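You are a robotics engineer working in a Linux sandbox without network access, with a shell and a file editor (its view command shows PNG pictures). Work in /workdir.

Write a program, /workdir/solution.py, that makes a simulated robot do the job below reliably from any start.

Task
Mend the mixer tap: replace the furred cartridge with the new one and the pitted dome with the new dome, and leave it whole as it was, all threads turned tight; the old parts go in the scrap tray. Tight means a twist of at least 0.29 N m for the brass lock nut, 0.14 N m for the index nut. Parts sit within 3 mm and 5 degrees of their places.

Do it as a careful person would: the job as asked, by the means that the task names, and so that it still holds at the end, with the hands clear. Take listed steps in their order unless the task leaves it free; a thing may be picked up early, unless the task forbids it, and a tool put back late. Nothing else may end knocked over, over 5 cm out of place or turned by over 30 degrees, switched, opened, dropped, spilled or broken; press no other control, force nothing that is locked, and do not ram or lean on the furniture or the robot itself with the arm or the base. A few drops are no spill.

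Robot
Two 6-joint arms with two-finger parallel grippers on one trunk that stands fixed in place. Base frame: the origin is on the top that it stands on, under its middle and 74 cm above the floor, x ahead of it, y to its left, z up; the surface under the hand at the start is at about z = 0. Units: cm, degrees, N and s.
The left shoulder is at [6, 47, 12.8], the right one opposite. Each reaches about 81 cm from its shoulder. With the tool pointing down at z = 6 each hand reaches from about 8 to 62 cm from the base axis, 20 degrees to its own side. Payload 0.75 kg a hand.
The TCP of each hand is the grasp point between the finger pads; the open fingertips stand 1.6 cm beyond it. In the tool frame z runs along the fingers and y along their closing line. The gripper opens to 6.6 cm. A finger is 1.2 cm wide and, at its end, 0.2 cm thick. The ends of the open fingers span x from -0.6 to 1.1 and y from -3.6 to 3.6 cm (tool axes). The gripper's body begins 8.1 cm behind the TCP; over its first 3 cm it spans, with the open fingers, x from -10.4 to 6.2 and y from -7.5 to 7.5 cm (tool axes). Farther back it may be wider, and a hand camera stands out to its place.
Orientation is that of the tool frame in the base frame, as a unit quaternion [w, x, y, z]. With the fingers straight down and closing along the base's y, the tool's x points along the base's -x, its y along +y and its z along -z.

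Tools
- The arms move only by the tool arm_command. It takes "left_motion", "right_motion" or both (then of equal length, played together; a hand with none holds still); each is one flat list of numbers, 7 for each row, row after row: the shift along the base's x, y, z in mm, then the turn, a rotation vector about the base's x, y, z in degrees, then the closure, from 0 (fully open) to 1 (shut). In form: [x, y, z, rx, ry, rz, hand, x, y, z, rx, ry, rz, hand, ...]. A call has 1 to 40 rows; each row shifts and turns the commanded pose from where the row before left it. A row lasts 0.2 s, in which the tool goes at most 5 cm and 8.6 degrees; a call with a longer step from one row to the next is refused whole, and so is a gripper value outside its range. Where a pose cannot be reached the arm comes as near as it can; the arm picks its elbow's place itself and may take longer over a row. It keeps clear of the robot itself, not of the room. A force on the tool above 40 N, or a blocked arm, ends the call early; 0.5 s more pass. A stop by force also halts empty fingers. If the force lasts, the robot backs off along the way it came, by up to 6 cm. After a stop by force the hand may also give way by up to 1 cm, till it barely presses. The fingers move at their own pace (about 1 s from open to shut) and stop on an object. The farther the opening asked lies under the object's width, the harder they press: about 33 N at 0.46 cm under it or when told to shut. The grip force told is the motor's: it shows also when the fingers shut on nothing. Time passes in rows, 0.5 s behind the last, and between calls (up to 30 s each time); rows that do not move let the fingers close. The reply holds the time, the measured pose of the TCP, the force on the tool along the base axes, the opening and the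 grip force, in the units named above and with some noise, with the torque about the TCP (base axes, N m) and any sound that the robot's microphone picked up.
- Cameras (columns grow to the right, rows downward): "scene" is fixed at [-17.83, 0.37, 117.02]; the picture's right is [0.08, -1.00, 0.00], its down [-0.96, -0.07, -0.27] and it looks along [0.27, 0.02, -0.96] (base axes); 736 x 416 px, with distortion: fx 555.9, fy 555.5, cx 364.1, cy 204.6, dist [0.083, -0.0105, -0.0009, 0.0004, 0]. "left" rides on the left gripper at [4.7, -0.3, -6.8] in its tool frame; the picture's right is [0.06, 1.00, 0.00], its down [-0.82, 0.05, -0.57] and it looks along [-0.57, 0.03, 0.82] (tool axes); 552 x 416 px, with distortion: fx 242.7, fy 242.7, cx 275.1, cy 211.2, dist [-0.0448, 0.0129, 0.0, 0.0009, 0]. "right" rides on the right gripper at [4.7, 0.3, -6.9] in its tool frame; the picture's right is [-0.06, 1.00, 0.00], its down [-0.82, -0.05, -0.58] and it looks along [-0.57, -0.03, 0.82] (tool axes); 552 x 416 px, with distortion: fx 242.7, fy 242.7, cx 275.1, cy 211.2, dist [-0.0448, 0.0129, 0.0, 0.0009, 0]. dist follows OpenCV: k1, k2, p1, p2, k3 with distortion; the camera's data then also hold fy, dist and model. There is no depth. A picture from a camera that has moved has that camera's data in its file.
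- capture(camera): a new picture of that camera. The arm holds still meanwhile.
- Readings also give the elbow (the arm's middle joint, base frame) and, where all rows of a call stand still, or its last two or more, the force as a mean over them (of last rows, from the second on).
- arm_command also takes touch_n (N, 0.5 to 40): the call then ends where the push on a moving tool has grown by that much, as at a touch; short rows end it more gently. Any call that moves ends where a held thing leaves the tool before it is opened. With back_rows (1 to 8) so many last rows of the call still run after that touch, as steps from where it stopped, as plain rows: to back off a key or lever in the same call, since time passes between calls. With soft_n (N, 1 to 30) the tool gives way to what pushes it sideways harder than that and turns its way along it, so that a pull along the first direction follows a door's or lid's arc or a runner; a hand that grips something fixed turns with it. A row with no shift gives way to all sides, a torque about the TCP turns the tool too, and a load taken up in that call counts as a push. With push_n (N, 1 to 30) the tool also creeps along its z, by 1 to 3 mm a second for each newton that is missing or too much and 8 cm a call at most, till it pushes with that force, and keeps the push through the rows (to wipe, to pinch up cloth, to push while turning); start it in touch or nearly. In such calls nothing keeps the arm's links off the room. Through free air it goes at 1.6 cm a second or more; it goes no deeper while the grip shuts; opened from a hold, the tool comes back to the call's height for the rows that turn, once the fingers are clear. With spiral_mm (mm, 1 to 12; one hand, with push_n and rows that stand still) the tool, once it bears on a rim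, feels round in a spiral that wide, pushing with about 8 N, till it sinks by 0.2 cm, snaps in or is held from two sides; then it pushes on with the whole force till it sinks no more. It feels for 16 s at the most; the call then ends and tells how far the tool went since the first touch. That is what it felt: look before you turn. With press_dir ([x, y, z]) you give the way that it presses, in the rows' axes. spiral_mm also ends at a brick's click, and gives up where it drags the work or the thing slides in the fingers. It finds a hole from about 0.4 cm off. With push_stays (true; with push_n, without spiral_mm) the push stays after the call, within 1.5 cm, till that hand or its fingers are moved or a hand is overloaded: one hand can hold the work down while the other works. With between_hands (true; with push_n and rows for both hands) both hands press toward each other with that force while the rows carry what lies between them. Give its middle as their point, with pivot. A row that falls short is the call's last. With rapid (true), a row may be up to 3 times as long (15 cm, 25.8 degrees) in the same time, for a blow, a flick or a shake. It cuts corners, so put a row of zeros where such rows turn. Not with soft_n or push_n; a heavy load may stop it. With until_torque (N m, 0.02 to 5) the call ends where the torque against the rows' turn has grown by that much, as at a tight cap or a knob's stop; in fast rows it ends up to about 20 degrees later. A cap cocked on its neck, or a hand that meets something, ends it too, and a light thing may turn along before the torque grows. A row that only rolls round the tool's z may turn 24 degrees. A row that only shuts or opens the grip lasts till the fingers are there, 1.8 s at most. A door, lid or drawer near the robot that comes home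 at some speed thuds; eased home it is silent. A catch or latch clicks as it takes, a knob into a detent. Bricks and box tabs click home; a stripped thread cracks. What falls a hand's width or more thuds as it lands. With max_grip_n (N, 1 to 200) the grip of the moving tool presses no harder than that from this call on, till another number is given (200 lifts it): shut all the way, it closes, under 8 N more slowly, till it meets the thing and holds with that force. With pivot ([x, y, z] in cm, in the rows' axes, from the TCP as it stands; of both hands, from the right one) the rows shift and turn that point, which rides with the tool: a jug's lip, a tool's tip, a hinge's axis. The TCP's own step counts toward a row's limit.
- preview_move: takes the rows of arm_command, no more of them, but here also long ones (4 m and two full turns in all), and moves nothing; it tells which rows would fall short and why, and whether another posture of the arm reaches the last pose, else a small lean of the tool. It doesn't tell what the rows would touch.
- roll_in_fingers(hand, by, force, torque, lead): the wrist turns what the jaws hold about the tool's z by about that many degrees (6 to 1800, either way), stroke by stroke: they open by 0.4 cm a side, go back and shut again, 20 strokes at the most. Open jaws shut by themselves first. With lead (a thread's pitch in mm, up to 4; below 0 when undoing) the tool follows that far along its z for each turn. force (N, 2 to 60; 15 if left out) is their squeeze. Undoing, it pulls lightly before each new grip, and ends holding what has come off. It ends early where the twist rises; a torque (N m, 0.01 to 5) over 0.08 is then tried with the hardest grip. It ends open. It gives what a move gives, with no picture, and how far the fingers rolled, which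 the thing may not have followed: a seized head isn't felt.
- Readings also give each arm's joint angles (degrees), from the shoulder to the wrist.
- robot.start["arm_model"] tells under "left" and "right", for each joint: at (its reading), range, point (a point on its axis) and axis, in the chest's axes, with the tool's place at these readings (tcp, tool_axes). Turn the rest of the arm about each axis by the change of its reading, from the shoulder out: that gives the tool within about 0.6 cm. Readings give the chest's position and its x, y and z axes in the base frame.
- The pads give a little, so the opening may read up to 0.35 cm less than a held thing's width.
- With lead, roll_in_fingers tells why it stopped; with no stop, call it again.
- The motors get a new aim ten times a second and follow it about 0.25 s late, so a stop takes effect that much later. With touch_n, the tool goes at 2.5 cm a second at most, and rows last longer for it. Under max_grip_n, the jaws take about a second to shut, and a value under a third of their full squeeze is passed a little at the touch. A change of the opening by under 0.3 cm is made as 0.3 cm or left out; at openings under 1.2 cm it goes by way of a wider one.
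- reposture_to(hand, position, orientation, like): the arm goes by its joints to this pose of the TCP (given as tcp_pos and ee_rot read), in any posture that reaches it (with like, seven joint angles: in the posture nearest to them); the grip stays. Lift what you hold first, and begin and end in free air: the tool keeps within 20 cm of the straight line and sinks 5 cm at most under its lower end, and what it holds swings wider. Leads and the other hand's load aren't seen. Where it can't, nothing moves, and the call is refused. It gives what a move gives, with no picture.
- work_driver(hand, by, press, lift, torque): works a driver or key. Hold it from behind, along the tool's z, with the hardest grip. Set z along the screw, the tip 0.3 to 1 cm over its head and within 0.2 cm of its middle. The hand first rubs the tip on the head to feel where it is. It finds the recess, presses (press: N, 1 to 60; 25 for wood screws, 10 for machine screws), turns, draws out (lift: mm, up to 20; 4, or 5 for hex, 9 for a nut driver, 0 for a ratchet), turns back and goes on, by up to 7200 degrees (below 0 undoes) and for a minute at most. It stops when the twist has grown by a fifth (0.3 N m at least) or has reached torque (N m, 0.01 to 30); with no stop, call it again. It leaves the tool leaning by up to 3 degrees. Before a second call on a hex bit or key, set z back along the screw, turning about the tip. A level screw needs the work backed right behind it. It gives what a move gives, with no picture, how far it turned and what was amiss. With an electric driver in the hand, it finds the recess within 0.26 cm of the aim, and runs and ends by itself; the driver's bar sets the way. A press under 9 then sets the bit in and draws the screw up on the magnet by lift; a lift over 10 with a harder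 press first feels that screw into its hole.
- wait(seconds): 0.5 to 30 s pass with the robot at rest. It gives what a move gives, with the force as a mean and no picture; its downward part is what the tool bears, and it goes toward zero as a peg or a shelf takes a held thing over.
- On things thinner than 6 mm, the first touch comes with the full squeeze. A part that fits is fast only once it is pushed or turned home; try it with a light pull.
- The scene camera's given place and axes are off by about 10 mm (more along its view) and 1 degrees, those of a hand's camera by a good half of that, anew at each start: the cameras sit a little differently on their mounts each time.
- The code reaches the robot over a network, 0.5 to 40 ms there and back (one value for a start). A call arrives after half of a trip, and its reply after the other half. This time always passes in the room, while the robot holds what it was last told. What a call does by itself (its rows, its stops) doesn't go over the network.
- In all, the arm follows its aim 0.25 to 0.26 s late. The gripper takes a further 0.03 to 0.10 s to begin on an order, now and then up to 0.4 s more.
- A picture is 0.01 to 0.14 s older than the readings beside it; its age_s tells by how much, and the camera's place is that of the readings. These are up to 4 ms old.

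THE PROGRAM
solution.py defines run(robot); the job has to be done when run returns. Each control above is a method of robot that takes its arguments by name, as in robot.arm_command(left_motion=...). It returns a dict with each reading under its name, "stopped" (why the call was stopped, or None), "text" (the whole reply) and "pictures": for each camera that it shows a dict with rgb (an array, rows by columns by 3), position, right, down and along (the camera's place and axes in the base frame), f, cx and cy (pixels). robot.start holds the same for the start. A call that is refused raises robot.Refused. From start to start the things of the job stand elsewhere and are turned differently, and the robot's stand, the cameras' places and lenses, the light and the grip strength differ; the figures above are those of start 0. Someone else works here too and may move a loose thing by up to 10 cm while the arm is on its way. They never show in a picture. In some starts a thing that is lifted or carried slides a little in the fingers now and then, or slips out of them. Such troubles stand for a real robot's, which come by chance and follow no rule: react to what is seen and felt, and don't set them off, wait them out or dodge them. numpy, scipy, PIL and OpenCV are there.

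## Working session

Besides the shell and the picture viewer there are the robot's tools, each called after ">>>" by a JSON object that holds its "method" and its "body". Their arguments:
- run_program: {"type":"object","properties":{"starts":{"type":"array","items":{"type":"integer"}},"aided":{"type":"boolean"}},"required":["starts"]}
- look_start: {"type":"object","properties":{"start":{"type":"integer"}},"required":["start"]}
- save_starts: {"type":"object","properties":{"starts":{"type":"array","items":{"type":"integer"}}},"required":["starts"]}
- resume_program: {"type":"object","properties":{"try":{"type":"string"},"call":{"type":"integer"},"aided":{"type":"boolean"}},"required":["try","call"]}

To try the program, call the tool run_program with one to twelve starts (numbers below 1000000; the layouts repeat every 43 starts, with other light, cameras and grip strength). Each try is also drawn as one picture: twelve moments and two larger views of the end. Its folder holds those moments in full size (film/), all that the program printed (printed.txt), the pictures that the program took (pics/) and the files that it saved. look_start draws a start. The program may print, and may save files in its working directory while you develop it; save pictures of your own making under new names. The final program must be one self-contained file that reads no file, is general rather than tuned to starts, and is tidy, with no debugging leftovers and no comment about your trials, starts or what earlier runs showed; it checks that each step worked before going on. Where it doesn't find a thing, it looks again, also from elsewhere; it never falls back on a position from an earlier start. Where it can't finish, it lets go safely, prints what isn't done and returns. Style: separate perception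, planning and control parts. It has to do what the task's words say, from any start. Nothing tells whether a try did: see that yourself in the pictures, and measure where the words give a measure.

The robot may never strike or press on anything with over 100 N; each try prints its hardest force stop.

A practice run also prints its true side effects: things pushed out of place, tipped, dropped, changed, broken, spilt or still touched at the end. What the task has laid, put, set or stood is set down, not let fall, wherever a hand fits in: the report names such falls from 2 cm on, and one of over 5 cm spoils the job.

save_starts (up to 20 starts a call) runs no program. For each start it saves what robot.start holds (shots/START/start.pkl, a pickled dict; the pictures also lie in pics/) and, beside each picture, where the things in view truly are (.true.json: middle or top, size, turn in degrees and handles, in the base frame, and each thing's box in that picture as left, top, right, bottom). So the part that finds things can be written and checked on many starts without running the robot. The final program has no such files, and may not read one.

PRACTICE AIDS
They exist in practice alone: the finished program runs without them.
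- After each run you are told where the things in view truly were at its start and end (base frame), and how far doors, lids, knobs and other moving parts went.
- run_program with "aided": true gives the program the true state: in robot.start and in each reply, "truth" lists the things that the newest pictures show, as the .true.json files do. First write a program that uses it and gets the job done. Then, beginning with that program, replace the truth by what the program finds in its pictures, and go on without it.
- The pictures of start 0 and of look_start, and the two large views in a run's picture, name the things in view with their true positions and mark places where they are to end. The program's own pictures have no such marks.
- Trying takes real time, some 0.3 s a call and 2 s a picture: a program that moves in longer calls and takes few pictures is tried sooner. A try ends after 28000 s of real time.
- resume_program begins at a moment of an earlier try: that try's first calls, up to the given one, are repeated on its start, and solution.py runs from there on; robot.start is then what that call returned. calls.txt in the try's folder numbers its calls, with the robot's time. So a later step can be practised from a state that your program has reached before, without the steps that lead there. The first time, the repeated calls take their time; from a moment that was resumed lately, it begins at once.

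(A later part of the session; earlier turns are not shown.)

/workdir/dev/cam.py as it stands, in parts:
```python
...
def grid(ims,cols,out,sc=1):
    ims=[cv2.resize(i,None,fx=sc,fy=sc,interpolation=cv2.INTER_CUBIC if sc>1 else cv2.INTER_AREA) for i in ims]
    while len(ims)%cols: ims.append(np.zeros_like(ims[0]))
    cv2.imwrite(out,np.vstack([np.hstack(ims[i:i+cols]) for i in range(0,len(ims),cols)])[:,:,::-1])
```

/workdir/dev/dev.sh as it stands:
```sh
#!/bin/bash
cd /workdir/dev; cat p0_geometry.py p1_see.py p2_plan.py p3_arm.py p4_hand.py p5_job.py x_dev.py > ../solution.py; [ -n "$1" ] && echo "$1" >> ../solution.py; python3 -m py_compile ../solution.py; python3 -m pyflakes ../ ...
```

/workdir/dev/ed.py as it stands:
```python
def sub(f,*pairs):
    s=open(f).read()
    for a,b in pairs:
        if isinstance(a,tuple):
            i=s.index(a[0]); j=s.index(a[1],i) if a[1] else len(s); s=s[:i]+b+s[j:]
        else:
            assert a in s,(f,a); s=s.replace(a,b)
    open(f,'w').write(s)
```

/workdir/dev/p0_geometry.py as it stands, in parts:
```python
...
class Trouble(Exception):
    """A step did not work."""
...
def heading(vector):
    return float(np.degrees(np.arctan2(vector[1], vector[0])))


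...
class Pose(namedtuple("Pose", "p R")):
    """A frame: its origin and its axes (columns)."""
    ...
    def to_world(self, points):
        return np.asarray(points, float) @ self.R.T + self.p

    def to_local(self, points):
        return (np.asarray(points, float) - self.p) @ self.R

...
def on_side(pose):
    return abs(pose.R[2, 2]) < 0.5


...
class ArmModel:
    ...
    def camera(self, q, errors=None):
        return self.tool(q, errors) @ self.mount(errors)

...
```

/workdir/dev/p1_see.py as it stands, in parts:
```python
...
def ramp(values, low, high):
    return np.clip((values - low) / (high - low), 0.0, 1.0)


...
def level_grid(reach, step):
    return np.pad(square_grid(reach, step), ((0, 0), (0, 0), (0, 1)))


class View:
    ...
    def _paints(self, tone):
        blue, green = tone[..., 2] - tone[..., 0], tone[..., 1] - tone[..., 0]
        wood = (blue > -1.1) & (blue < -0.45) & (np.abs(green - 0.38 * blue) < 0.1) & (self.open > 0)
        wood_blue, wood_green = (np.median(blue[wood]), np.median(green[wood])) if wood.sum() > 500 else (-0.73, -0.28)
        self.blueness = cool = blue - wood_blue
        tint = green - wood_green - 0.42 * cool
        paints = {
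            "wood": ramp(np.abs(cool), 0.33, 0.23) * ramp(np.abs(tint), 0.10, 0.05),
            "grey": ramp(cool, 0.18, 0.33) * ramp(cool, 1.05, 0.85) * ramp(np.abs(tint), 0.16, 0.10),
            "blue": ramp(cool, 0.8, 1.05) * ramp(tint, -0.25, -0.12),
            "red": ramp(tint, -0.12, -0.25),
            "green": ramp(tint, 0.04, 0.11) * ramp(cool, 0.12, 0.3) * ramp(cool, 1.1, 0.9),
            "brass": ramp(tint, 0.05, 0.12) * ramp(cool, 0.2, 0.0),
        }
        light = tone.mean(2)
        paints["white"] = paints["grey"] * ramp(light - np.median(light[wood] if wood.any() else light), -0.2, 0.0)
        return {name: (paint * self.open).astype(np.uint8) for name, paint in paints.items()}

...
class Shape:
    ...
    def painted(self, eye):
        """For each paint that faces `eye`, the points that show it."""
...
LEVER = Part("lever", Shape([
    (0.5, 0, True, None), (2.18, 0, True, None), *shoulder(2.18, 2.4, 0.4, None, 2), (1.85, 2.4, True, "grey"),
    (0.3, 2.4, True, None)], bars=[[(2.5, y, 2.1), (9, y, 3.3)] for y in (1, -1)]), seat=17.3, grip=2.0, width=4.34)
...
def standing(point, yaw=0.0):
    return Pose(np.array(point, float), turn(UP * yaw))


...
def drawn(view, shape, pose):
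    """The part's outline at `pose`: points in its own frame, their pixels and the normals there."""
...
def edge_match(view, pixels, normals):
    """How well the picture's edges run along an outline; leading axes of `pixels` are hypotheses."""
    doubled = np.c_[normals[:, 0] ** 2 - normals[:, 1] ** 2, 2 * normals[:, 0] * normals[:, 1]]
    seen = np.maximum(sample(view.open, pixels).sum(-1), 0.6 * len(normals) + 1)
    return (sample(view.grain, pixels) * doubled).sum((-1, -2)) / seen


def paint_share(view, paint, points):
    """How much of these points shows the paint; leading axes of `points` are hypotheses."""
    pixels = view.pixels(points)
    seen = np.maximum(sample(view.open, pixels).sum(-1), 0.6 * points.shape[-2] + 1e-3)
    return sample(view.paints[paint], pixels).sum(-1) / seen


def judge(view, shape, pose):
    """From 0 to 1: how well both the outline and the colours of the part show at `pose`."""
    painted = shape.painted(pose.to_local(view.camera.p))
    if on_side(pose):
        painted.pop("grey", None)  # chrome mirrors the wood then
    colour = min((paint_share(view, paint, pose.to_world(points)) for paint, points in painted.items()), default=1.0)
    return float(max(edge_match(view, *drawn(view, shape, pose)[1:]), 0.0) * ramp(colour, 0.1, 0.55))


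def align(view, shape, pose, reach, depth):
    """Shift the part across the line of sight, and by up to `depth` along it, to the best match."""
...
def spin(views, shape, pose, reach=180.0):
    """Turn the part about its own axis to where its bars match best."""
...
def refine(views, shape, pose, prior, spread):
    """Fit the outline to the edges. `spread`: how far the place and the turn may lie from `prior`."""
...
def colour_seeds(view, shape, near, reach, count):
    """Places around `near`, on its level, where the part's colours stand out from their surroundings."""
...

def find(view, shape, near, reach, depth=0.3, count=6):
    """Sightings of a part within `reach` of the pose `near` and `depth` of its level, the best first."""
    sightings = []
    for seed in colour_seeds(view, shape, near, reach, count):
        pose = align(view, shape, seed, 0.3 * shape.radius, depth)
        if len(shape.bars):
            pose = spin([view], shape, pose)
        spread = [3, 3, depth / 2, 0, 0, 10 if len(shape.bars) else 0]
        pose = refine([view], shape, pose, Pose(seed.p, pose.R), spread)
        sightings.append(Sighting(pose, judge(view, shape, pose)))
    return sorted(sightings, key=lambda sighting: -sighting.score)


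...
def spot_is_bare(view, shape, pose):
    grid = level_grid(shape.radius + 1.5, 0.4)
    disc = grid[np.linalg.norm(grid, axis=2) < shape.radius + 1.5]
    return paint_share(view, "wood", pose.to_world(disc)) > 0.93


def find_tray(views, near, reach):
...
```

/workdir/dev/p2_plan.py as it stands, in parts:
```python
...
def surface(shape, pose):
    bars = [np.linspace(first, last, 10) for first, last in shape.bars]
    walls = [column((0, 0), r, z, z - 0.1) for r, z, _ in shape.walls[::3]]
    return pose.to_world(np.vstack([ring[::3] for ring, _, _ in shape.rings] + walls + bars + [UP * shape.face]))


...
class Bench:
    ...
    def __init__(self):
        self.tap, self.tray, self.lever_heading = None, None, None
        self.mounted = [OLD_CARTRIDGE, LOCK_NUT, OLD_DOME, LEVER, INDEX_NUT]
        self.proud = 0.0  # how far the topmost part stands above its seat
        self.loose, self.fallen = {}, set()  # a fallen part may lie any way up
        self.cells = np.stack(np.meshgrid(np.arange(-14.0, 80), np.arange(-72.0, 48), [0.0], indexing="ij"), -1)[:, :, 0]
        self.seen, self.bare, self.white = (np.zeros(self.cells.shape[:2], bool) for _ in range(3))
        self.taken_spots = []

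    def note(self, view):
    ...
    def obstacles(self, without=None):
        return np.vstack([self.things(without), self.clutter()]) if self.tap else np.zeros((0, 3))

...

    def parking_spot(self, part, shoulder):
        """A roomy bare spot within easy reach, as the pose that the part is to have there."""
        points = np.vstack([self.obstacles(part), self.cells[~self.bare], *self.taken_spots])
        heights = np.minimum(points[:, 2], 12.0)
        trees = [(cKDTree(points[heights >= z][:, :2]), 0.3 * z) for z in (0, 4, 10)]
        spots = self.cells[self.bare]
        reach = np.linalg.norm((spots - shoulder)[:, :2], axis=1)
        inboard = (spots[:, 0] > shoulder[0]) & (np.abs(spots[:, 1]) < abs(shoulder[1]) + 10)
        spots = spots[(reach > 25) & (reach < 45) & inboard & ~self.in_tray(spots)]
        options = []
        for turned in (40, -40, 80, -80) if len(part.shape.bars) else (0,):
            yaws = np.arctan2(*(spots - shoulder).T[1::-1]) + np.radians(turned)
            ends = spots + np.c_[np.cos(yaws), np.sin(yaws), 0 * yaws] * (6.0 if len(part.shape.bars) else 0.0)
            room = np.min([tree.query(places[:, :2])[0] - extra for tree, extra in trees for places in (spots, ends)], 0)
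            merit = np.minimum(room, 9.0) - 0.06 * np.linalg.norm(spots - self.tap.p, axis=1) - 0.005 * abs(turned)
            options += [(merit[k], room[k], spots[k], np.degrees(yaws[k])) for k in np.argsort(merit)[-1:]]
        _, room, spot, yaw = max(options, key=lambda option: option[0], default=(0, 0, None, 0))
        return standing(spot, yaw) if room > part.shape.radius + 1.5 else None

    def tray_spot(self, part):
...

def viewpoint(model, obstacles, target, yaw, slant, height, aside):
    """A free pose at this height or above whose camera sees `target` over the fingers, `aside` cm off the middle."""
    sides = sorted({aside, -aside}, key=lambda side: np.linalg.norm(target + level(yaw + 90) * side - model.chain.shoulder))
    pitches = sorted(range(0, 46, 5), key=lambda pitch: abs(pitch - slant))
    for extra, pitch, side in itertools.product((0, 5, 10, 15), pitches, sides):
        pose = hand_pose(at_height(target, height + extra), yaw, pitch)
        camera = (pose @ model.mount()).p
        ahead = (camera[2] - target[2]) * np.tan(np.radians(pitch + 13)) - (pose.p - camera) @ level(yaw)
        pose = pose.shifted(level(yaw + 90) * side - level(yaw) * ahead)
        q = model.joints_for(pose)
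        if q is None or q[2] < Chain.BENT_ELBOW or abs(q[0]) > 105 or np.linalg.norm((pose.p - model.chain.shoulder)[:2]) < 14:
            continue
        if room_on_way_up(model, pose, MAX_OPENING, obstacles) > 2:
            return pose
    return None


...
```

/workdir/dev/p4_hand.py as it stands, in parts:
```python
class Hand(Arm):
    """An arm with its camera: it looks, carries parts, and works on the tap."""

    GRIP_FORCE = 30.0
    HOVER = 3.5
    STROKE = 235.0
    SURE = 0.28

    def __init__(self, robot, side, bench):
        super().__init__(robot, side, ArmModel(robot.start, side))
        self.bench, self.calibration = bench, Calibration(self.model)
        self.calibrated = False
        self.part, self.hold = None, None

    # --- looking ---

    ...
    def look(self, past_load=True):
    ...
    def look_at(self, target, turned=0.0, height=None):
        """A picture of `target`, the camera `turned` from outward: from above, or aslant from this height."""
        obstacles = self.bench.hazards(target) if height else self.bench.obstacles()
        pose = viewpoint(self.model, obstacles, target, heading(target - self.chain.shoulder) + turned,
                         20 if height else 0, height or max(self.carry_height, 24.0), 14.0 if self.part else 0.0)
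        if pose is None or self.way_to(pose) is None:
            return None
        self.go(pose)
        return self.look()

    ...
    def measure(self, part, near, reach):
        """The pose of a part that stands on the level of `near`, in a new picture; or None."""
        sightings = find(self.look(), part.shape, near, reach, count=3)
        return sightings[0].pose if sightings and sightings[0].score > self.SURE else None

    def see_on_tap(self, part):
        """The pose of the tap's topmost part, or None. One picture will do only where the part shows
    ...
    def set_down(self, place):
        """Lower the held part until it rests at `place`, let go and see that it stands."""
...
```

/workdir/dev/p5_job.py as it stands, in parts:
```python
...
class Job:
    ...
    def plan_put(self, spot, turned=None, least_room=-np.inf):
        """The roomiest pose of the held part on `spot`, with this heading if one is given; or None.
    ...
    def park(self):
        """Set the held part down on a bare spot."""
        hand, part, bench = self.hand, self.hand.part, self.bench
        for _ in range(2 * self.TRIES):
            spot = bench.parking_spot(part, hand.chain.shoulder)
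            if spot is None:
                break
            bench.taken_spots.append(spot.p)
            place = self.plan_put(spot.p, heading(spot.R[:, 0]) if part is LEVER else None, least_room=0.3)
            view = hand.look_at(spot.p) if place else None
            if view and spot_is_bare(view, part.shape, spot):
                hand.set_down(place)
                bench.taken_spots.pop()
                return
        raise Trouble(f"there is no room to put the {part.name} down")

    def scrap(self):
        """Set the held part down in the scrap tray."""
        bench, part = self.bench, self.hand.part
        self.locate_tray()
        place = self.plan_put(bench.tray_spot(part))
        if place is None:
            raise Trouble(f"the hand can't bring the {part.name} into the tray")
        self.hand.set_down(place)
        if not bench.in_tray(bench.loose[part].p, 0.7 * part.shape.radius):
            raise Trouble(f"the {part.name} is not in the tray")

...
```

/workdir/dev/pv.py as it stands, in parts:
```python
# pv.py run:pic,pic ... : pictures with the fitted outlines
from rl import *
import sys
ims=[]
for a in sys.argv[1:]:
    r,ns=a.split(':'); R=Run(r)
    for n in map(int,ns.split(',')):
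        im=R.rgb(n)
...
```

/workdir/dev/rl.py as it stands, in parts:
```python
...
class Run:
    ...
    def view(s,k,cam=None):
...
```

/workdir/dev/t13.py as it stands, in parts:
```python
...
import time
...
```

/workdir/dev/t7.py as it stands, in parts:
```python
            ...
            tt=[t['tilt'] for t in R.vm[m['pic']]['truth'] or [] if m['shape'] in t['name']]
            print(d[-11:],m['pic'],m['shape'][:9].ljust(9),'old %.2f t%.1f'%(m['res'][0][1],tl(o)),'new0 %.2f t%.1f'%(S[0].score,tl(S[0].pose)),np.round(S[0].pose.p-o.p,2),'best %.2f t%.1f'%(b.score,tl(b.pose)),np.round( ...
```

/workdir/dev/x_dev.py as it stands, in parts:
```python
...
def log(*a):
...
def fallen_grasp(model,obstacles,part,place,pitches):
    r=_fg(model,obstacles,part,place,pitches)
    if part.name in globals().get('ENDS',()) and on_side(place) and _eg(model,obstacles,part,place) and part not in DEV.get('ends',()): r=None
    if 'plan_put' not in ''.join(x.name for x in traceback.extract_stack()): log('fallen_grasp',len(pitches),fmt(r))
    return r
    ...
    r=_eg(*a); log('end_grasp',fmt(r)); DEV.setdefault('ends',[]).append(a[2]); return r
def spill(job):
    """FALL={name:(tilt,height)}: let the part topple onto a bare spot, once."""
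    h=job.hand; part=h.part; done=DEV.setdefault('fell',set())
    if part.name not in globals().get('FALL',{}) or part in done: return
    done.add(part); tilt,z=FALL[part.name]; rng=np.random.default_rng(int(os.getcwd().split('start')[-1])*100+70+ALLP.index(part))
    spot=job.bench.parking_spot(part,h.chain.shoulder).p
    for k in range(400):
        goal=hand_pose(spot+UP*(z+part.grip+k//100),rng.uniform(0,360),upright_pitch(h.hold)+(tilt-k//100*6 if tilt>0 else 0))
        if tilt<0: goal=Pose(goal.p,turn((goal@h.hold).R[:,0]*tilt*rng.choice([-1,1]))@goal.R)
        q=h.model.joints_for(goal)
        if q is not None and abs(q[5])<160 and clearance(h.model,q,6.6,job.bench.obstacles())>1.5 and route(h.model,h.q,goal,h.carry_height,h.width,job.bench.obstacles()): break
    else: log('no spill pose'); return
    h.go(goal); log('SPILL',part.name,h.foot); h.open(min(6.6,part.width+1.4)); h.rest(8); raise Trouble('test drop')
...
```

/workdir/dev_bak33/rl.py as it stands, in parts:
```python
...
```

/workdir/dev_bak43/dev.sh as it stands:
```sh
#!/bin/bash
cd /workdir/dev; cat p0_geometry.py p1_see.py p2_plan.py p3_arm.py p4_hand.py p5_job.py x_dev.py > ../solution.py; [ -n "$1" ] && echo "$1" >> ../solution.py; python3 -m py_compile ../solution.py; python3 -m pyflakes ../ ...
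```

```bash
cd /workdir/dev && grep -E "find [0-9]+ lever" /workdir/runs/044_start25/log.txt | cut -c1-200; sed -n '/^ 542/,$p' /workdir/runs/044_start3/log.txt | cut -c1-120 | head -40; python3 pv.py 044_start25:58,65,66 044_start3:94,95,96
```

```text
 408       find 58 lever [[ 45.92 -33.37  -0.14]/-29 s0.14]
 442       find 65 lever [[ 44.89 -32.81  -0.62]/-30 s0.35]
 446       find 66 lever [[ 45.18 -32.92  -0.52]/-30 s0.26]
 478       find 73 lever [[ 45.1  -32.88  -0.7 ]/-30 s0.28]
 510       find 80 lever [[ 45.06 -32.93  -0.56]/-29 s0.26]
 542   inspect -> True lever hold [ 0.07 -0.01  2.03] pitch 0.5 s0.61 TRUE [ 41.56 -17.97   3.8 ] tilt 0 err [0.01 0.05 
 542  > park
 542   plan_put [ 42. -20.   0.] -3.11 -> None
 542   plan_put [ 41. -29.   0.] -12.76 -> None
 542   plan_put [ 43. -38.   0.] -26.31 -> None
 542   plan_put [ 43. -47.   0.] -39.98 -> None
 542   plan_put [ 31. -53.   0.] -53.48 -> None
 542   plan_put [ 40. -56.   0.] -54.81 -> None
 542   plan_put [ 36. -14.   0.] 7.74 -> None
 542   plan_put [ 49. -56.   0.] -91.81 -> [ 49. -56.   0.]/-92
 547   plan_put [ 48. -32.   0.] 59.67 -> [ 48. -32.   0.]/60
 550   plan_put [ 50. -42.   0.] 46.50 -> [ 50. -42.   0.]/46
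 553   !! TROUBLE in park there is no room to put the lever down p [ 49.35 -56.41  24.3 ] w 4.32
 553  > free_hand
 553   > park
 553    plan_put [ 21. -26.   0.] 94.49 -> [ 21. -26.   0.]/94
 557    plan_put [ 45. -25.   0.] -10.56 -> None
 557    plan_put [ 13. -19.   0.] -4.01 -> [ 13. -19.   0.]/-4
 560    plan_put [  9. -14.   0.] 164.82 -> None
 560    plan_put [ 36. -28.   0.] 72.37 -> [ 36. -28.   0.]/72
 563    plan_put [ 32. -15.   0.] -29.07 -> None
 563    plan_put [ 39. -17.   0.] 82.29 -> [ 39. -17.   0.]/82
 566    !! TROUBLE in park there is no room to put the lever down p [ 46.92 -28.69  24.23] w 4.22
 566  > free_hand
 566   > park
 566    !! TROUBLE in park there is no room to put the lever down p [ 46.92 -28.69  24.23] w 4.22
 566  > free_hand
 566   > park
 566    !! TROUBLE in park there is no room to put the lever down p [ 46.92 -28.69  24.23] w 4.22
 566 > free_hand
 566  > park
 566   !! TROUBLE in park there is no room to put the lever down p [ 46.92 -28.69  24.23] w 4.22
 613 slide [ 46.92 -28.69   1.03]/y42/t0 3.00 -> 1.06 p [ 47.   -28.67   2.08] F [ 2.3 -0.1  7.5]
 619 END t 877.7 real 886 cpu 70 mem 230
```

View /workdir/dev/view/b.png

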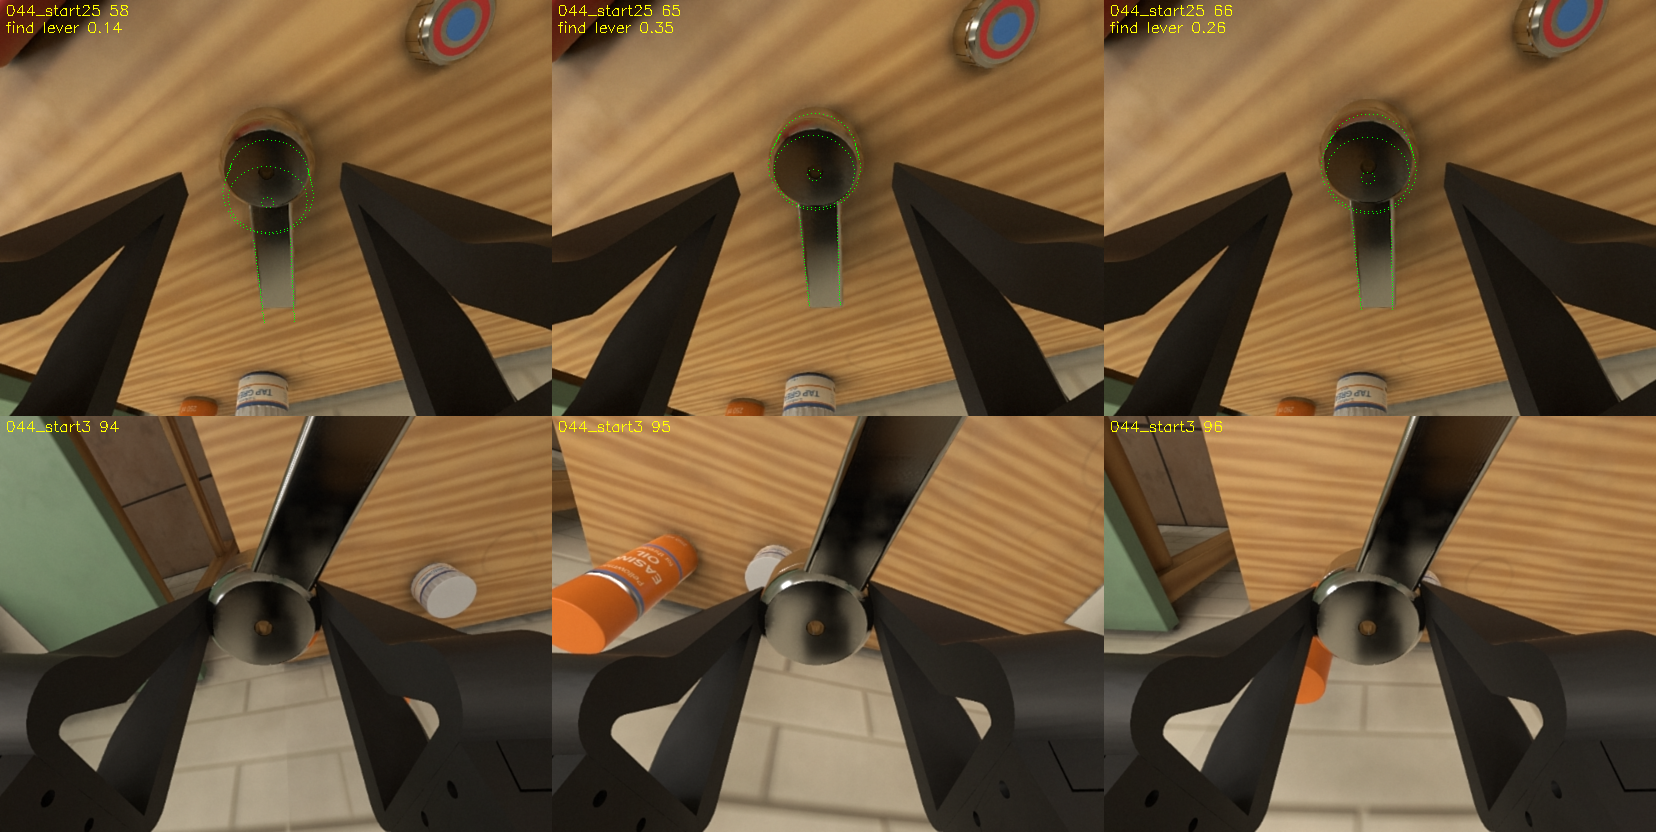

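```bash
cd /workdir/dev && cat > t15.py <<'EOF'
from rl import *
import sys
def test(tag):
    R=Run(tag)
    for m in R.meta:
        if m['kind']=='find' and m['shape']=='lever' and m['reach'] in (2.,3.):
            v=R.view(m['pic'],m['cam']); near=Pose(*m['near']); sh=LEVER.shape
            pose=align(v,sh,near,0.3*sh.radius,0.3); pose=spin([v],sh,pose); pose=refine([v],sh,pose,Pose(near.p,pose.R),[3,3,.15,0,0,10])
            col={k:round(float(paint_share(v,k,pose.to_world(p))),2) for k,p in sh.painted(pose.to_local(v.camera.p)).items()}
            print(tag,m['pic'],'old %.2f'%(m['res'][0][1] if m['res'] else 0),'new %.2f'%judge(v,sh,pose),'edge %.2f'%edge_match(v,*drawn(v,sh,pose)[1:]),col,(pose.p-near.p).round(2), m['res'] and (m['res'][0][0][0]-near.p).round(2))
for t in sys.argv[1:]: test(t)
EOF
python3 t15.py 044_start25 $(cd ../runs; ls -d 03[4-6]_*) 2>&1 | sort -k4 -n | awk 'NR<=40 || NR%12==0' | cut -c1-160
```

```text
034_start13 83 old 0.00 new 0.00 edge 0.02 {'grey': 0.0} [-0.36  0.13  0.05] []
044_start25 58 old 0.14 new 0.54 edge 0.59 {'grey': 0.51} [0.02 0.05 0.18] [ 1.34 -0.79  0.2 ]
035_start24 76 old 0.15 new 0.27 edge 0.51 {'grey': 0.34} [-0.17 -0.07 -0.01] [-0.42 -0.11  0.  ]
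044_start25 66 old 0.26 new 0.49 edge 0.60 {'grey': 0.47} [-0.31  0.29  0.06] [ 0.29 -0.11 -0.23]
044_start25 80 old 0.26 new 0.45 edge 0.62 {'grey': 0.43} [-0.04  0.02  0.13] [ 0.43 -0.39 -0.27]
044_start25 73 old 0.28 new 0.48 edge 0.62 {'grey': 0.45} [0.   0.03 0.08] [ 0.53 -0.31 -0.39]
044_start25 65 old 0.35 new 0.51 edge 0.61 {'grey': 0.48} [-0.03  0.03  0.07] [ 0.26 -0.24 -0.33]
035_start24 78 old 0.42 new 0.45 edge 0.54 {'grey': 0.48} [ 0.07  0.03 -0.07] [0.   0.12 0.06]
036_start37 65 old 0.45 new 0.45 edge 0.45 {'grey': 1.0} [-0.13 -0.05  0.04] [-0.13 -0.05  0.04]
036_start35 66 old 0.48 new 0.48 edge 0.48 {'grey': 1.0} [-0.01 -0.2   0.07] [-0.01 -0.2   0.07]
034_start6 30 old 0.49 new 0.49 edge 0.49 {'grey': 1.0} [-0.08  0.01  0.14] [-0.08  0.    0.14]
036_start33 65 old 0.49 new 0.49 edge 0.49 {'grey': 1.0} [-0.13 -0.16  0.16] [-0.13 -0.16  0.16]
036_start34 65 old 0.49 new 0.49 edge 0.49 {'grey': 1.0} [ 0.06 -0.23  0.1 ] [ 0.06 -0.23  0.1 ]
034_start6 64 old 0.50 new 0.50 edge 0.50 {'grey': 1.0} [-0.12 -0.05  0.16] [-0.12 -0.05  0.17]
035_start22 30 old 0.50 new 0.50 edge 0.50 {'grey': 1.0} [ 0.06 -0.06  0.07] [ 0.06 -0.06  0.07]
036_start29 65 old 0.50 new 0.50 edge 0.50 {'grey': 1.0} [-0.1  -0.05  0.1 ] [-0.1  -0.05  0.1 ]
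036_start35 30 old 0.50 new 0.50 edge 0.50 {'grey': 1.0} [0.03 0.03 0.01] [0.03 0.03 0.01]
034_start2 30 old 0.51 new 0.51 edge 0.51 {'grey': 1.0} [-0.09  0.01  0.1 ] [-0.09  0.01  0.1 ]
034_start2 73 old 0.51 new 0.51 edge 0.51 {'grey': 1.0} [-0.01  0.03  0.02] [-0.01  0.03  0.03]
035_start16 30 old 0.51 new 0.51 edge 0.51 {'grey': 1.0} [-0.   -0.01  0.05] [-0.   -0.01  0.05]
035_start22 64 old 0.51 new 0.51 edge 0.51 {'grey': 1.0} [-0.1  -0.08  0.09] [-0.1  -0.08  0.09]
036_start37 30 old 0.51 new 0.51 edge 0.51 {'grey': 1.0} [-0.04 -0.06 -0.14] [-0.04 -0.06 -0.14]
034_start14 30 old 0.52 new 0.52 edge 0.52 {'grey': 1.0} [-0.02 -0.05 -0.05] [-0.02 -0.05 -0.06]
035_start21 72 old 0.52 new 0.52 edge 0.52 {'grey': 1.0} [-0.15 -0.1   0.12] [-0.15 -0.1   0.12]
035_start25 30 old 0.52 new 0.52 edge 0.52 {'grey': 1.0} [-0.29 -0.15 -0.1 ] [-0.29 -0.15 -0.11]
036_start34 30 old 0.52 new 0.52 edge 0.52 {'grey': 1.0} [-0.01  0.    0.14] [-0.01  0.    0.14]
036_start38 30 old 0.52 new 0.52 edge 0.52 {'grey': 0.66} [ 0.08 -0.1  -0.19] [ 0.08 -0.1  -0.19]
034_start14 65 old 0.53 new 0.53 edge 0.53 {'grey': 1.0} [-0.13  0.14 -0.02] [-0.13  0.13 -0.04]
034_start3 30 old 0.53 new 0.53 edge 0.53 {'grey': 1.0} [-0.02 -0.05 -0.  ] [-0.02 -0.05  0.01]
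034_start3 65 old 0.53 new 0.54 edge 0.54 {'grey': 1.0} [-0.13 -0.08  0.12] [-0.13 -0.08  0.13]
034_start7 30 old 0.53 new 0.53 edge 0.53 {'grey': 1.0} [-0.03 -0.02  0.19] [-0.03 -0.02  0.21]
035_start16 66 old 0.53 new 0.53 edge 0.53 {'grey': 1.0} [-0.13 -0.01  0.07] [-0.13 -0.01  0.07]
036_start24 30 old 0.53 new 0.53 edge 0.53 {'grey': 1.0} [-0.04 -0.04 -0.08] [-0.04 -0.04 -0.08]
036_start33 30 old 0.53 new 0.53 edge 0.53 {'grey': 1.0} [0.01 0.02 0.15] [0.01 0.02 0.15]
034_start5 64 old 0.54 new 0.55 edge 0.55 {'grey': 1.0} [-0.05 -0.16  0.17] [-0.07 -0.15  0.22]
034_start7 64 old 0.54 new 0.55 edge 0.55 {'grey': 1.0} [-0.11 -0.11  0.18] [-0.12 -0.11  0.18]
034_start9 30 old 0.54 new 0.54 edge 0.54 {'grey': 0.94} [ 0.01  0.01 -0.03] [ 0.01  0.   -0.02]
035_start17 30 old 0.54 new 0.54 edge 0.54 {'grey': 1.0} [0.16 0.11 0.04] [0.16 0.11 0.04]
035_start18 30 old 0.54 new 0.54 edge 0.54 {'grey': 1.0} [ 0.08 -0.01  0.13] [ 0.08 -0.01  0.13]
035_start24 30 old 0.54 new 0.54 edge 0.54 {'grey': 1.0} [-0.02 -0.   -0.11] [-0.02 -0.   -0.11]
036_start24 65 old 0.55 new 0.55 edge 0.55 {'grey': 1.0} [-0.12  0.02 -0.09] [-0.12  0.02 -0.09]
036_start28 66 old 0.58 new 0.58 edge 0.58 {'grey': 0.86} [-0.09  0.02 -0.07] [-0.09  0.02 -0.07]
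```

```bash
cd /workdir/dev && cat > e50.py <<'EOF'
from ed import sub
sub('p1_see.py',
 ('''        paints["white"] = paints["grey"] * ramp(light - np.median(light[wood] if wood.any() else light), -0.2, 0.0)
''','''        light -= np.median(light[wood] if wood.any() else light)
        paints["white"] = paints["grey"] * ramp(light, -0.2, 0.0)
        paints["mirror"] = np.maximum(paints["grey"], ramp(light, -0.9, -1.2))  # of the ceiling or of the hand
'''),
 ('''(1.85, 2.4, True, "grey"),''','''(1.85, 2.4, True, "mirror"),'''),
 ('''    if on_side(pose):
        painted.pop("grey", None)  # chrome mirrors the wood then
''','''    for chrome in ("grey", "mirror") if on_side(pose) else ():
        painted.pop(chrome, None)  # it mirrors the wood then
'''),
 ('''def find(view, shape, near, reach, depth=0.3, count=6):
    """Sightings of a part within `reach` of the pose `near` and `depth` of its level, the best first."""
    sightings = []
    for seed in colour_seeds(view, shape, near, reach, count):
''','''def find(view, shape, near, reach, depth=0.3, count=6, guesses=()):
    """Sightings of a part within `reach` of the pose `near` and `depth` of its level, the best first."""
    sightings = []
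    for seed in [*guesses, *colour_seeds(view, shape, near, reach, count)]:
'''),
 ('''    grid = level_grid(shape.radius + 1.5, 0.4)
    disc = grid[np.linalg.norm(grid, axis=2) < shape.radius + 1.5]
    return paint_share(view, "wood", pose.to_world(disc)) > 0.93
''','''    grid = level_grid(shape.radius + 1.5, 0.4)
    disc = grid[np.linalg.norm(grid, axis=2) < shape.radius + 1.5]
    under_bars = [np.linspace(first, last, 12) * [1, 1, 0] for first, last in shape.bars]
    return paint_share(view, "wood", pose.to_world(np.vstack([disc, *under_bars]))) > 0.93
'''))
sub('p2_plan.py',
 ('''        self.taken_spots = []
''',''),
 ('''    def parking_spot(self, part, shoulder):
        """A roomy bare spot within easy reach, as the pose that the part is to have there."""
        points = np.vstack([self.obstacles(part), self.cells[~self.bare], *self.taken_spots])''',
 '''    def parking_spots(self, part, shoulder, avoid):
        """Roomy bare spots within easy reach, as the poses that the part is to have there; the best first."""
        points = np.vstack([self.obstacles(part), self.cells[~self.bare], *avoid])'''),
 ('''        _, room, spot, yaw = max(options, key=lambda option: option[0], default=(0, 0, None, 0))
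        return standing(spot, yaw) if room > part.shape.radius + 1.5 else None
''','''        options.sort(key=lambda option: -option[0])
        return [standing(spot, yaw) for _, room, spot, yaw in options if room > part.shape.radius + 1.5]
'''),
 ('''def viewpoint(model, obstacles, target, yaw, slant, height, aside):
    """A free pose at this height or above whose camera sees `target` over the fingers, `aside` cm off the middle."""
    sides = sorted({aside, -aside}, key''','''def viewpoint(model, obstacles, target, yaw, slant, height, sides):
    """A free pose at this height or above whose camera sees `target` over the fingers, off the middle by one of `sides`."""
    sides = sorted(sides, key'''))
sub('p4_hand.py',
 ('''        pose = viewpoint(self.model, obstacles, target, heading(target - self.chain.shoulder) + turned,
                         20 if height else 0, height or max(self.carry_height, 24.0), 14.0 if self.part else 0.0)
''','''        sides = [0.0]
        if self.part:  # look past the held part, on a side that it leaves free
            across = surface(self.part.shape, self.hold)[:, 1]
            sides = [side for side in (14.0, -14.0) if side * (across.max() + across.min()) > -14.0]
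        pose = viewpoint(self.model, obstacles, target, heading(target - self.chain.shoulder) + turned,
                         20 if height else 0, height or max(self.carry_height, 24.0), sides)
'''),
 ('''find(self.look(), part.shape, near, reach, count=3)''','''find(self.look(), part.shape, near, reach, count=3, guesses=[near])'''))
sub('p5_job.py',
 (('''        hand, part, bench = self.hand, self.hand.part, self.bench
        for _ in range(2 * self.TRIES):''','''    def scrap(self):'''),
 '''        hand, part, unfit = self.hand, self.hand.part, []
        for _ in range(2 * self.TRIES):
            for spot in self.bench.parking_spots(part, hand.chain.shoulder, unfit):
                place = self.plan_put(spot.p, heading(spot.R[:, 0]) if part is LEVER else None, least_room=0.3)
                view = hand.look_at(spot.p) if place else None
                if view and spot_is_bare(view, part.shape, spot):
                    hand.set_down(place)
                    return
                unfit.append(spot.p)
        raise Trouble(f"there is no room to put the {part.name} down")

'''))
sub('x_dev.py',
 ("job.bench.parking_spot(part,h.chain.shoulder).p","job.bench.parking_spots(part,h.chain.shoulder,[])[0].p"),
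 ("    if part.name in globals().get('ENDS',()) and on_side","    if 'plan_put' not in ''.join(x.name for x in traceback.extract_stack()) and part.name in globals().get('ENDS',()) and on_side"),
 ("def spill(job):","""_sib=spot_is_bare
def spot_is_bare(v,sh,p):
    r=_sib(v,sh,p); log('spot_is_bare',v.pic,r); return r
def spill(job):"""))
EOF
python3 e50.py && ./dev.sh && python3 t15.py 044_start25 035_start24 036_start38 036_start28 034_start13 2>&1 | cut -c1-160; python3 t13.py | grep "^\["
```

```text
044_start25 58 old 0.14 new 0.59 edge 0.59 {'mirror': 0.71} [0.02 0.05 0.18] [ 1.34 -0.79  0.2 ]
044_start25 65 old 0.35 new 0.61 edge 0.61 {'mirror': 0.68} [-0.03  0.03  0.07] [ 0.26 -0.24 -0.33]
044_start25 66 old 0.26 new 0.60 edge 0.60 {'mirror': 0.72} [-0.31  0.29  0.06] [ 0.29 -0.11 -0.23]
044_start25 73 old 0.28 new 0.62 edge 0.62 {'mirror': 0.65} [0.   0.03 0.08] [ 0.53 -0.31 -0.39]
044_start25 80 old 0.26 new 0.62 edge 0.62 {'mirror': 0.65} [-0.04  0.02  0.13] [ 0.43 -0.39 -0.27]
035_start24 30 old 0.54 new 0.54 edge 0.54 {'mirror': 1.0} [-0.02 -0.   -0.11] [-0.02 -0.   -0.11]
035_start24 65 old 0.55 new 0.55 edge 0.55 {'mirror': 1.0} [-0.09  0.05 -0.08] [-0.09  0.05 -0.08]
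035_start24 76 old 0.15 new 0.27 edge 0.51 {'mirror': 0.34} [-0.17 -0.07 -0.01] [-0.42 -0.11  0.  ]
035_start24 78 old 0.42 new 0.45 edge 0.54 {'mirror': 0.48} [ 0.07  0.03 -0.07] [0.   0.12 0.06]
036_start38 30 old 0.52 new 0.52 edge 0.52 {'mirror': 0.85} [ 0.08 -0.1  -0.19] [ 0.08 -0.1  -0.19]
036_start38 65 old 0.55 new 0.55 edge 0.55 {'mirror': 0.78} [-0.02 -0.07 -0.09] [-0.02 -0.07 -0.09]
036_start28 30 old 0.56 new 0.56 edge 0.56 {'mirror': 0.93} [ 0.05  0.02 -0.06] [ 0.05  0.02 -0.06]
036_start28 66 old 0.58 new 0.58 edge 0.58 {'mirror': 0.93} [-0.09  0.02 -0.07] [-0.09  0.02 -0.07]
034_start13 30 old 0.65 new 0.65 edge 0.65 {'mirror': 0.99} [-0.02  0.04  0.03] [-0.02  0.04  0.02]
034_start13 83 old 0.00 new 0.00 edge 0.02 {'mirror': 0.0} [-0.36  0.13  0.05] []
034_start13 85 old 0.59 new 0.59 edge 0.59 {'mirror': 0.98} [-0.09 -0.17 -0.03] [-0.09 -0.17 -0.03]
[38, 39, 40] (array([ 42.73, -23.08,   2.07]), -0.1720098974056403, array([-0., -1., -0.])) [np.float64(0.05), np.float64(0.1), np.float64(0.33), np.float64(0.23)] 12
[41, 42, 43] None [np.float64(0.0), np.float64(0.1), np.float64(0.14), np.float64(0.15)] 11
[52, 53, 54] None [np.float64(0.05), np.float64(0.21), np.float64(0.18), np.float64(0.21)] 10
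[58, 59, 60] None [np.float64(0.13), np.float64(0.21), np.float64(0.19), np.float64(0.16)] 10
[107, 108, 109] None [np.float64(0.08), np.float64(0.19), np.float64(0.25), np.float64(0.22)] 10
```

```bash
cd /workdir/dev && python3 pv.py 035_start24:65,76,78; grep -B3 -A3 "find 76" ../runs/035_start24/log.txt | cut -c1-200
```

```text
 905       find 75 lever [[ 33.03 -17.01  -0.08]/144 s0.56, [14.92  5.49 -0.01]/-63 s0.38, [25.46 -0.67  0.  ]/95 s0.29]
 905   plan_pick right lever [ 33.03 -17.01  -0.08]/144 -> [ 33.03 -17.01   1.92]/y-61/t20 room 1.1
 905   > grip lever [ 33.03 -17.01  -0.08]/144 [ 33.03 -17.01   1.92]/y-61/t20
 910       find 76 lever [[ 32.6  -17.12  -0.07]/142 s0.15, [ 30.5  -14.56  -0.26]/171 s0.01]
 910    measure lever [ 33.03 -17.01  -0.08]/144 3.00 -> None
 910    !! TROUBLE in grip the lever is not where it was p [ 33.12 -17.09   5.39] w 6.0
 910  > free_hand
```

View /workdir/dev/view/b.png

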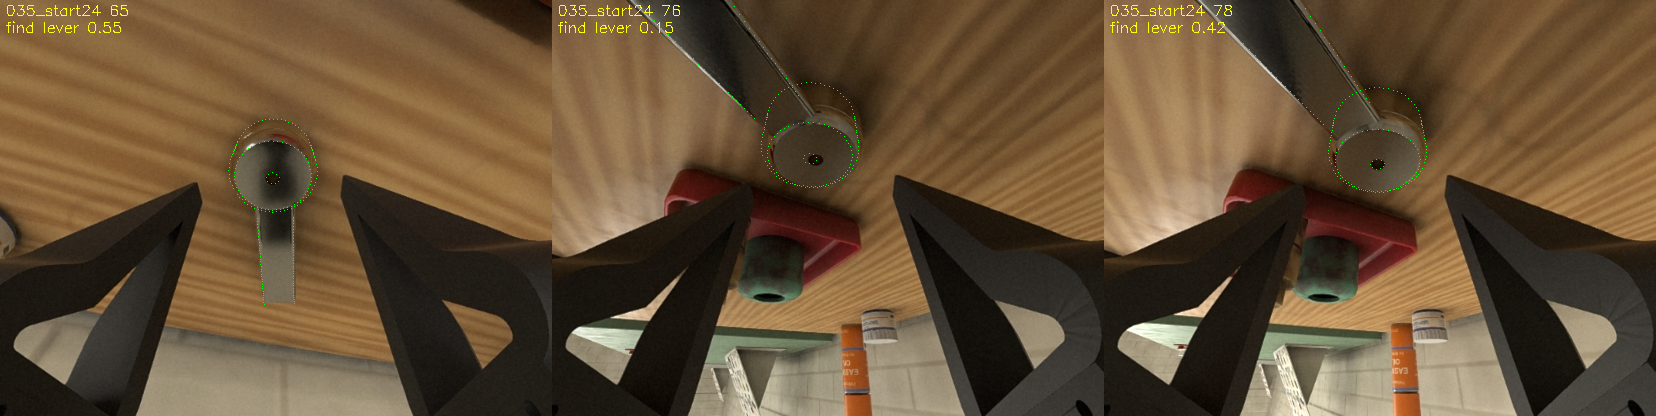

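```bash
cd /workdir/dev && python3 - <<'EOF'
from ed import sub
sub('p4_hand.py',
 ('''sightings[0].score > self.SURE else None

    def see_on_tap''','''sightings[0].score > self.LIKELY else None

    def see_on_tap'''),
 ('''    SURE = 0.28
''','''    SURE, LIKELY = 0.28, 0.18
'''),
 ('''        return sightings[0].pose if sightings and sightings[0].score''','''        return sightings[0].pose if sightings[0].score'''))
sub('x_dev.py',("if tilt<0: goal=","if tilt<0 and k==0: z+=0\n        if tilt<0: goal="))
EOF
./dev.sh 'NSTEPS=5; ENDS=("lock nut","pitted dome"); FALL={"lever":(-93,6.8),"lock nut":(75,3),"pitted dome":(55,3)}'; tail -1 ../solution.py
```

```text
NSTEPS=5; ENDS=("lock nut","pitted dome"); FALL={"lever":(-93,6.8),"lock nut":(75,3),"pitted dome":(55,3)}
```

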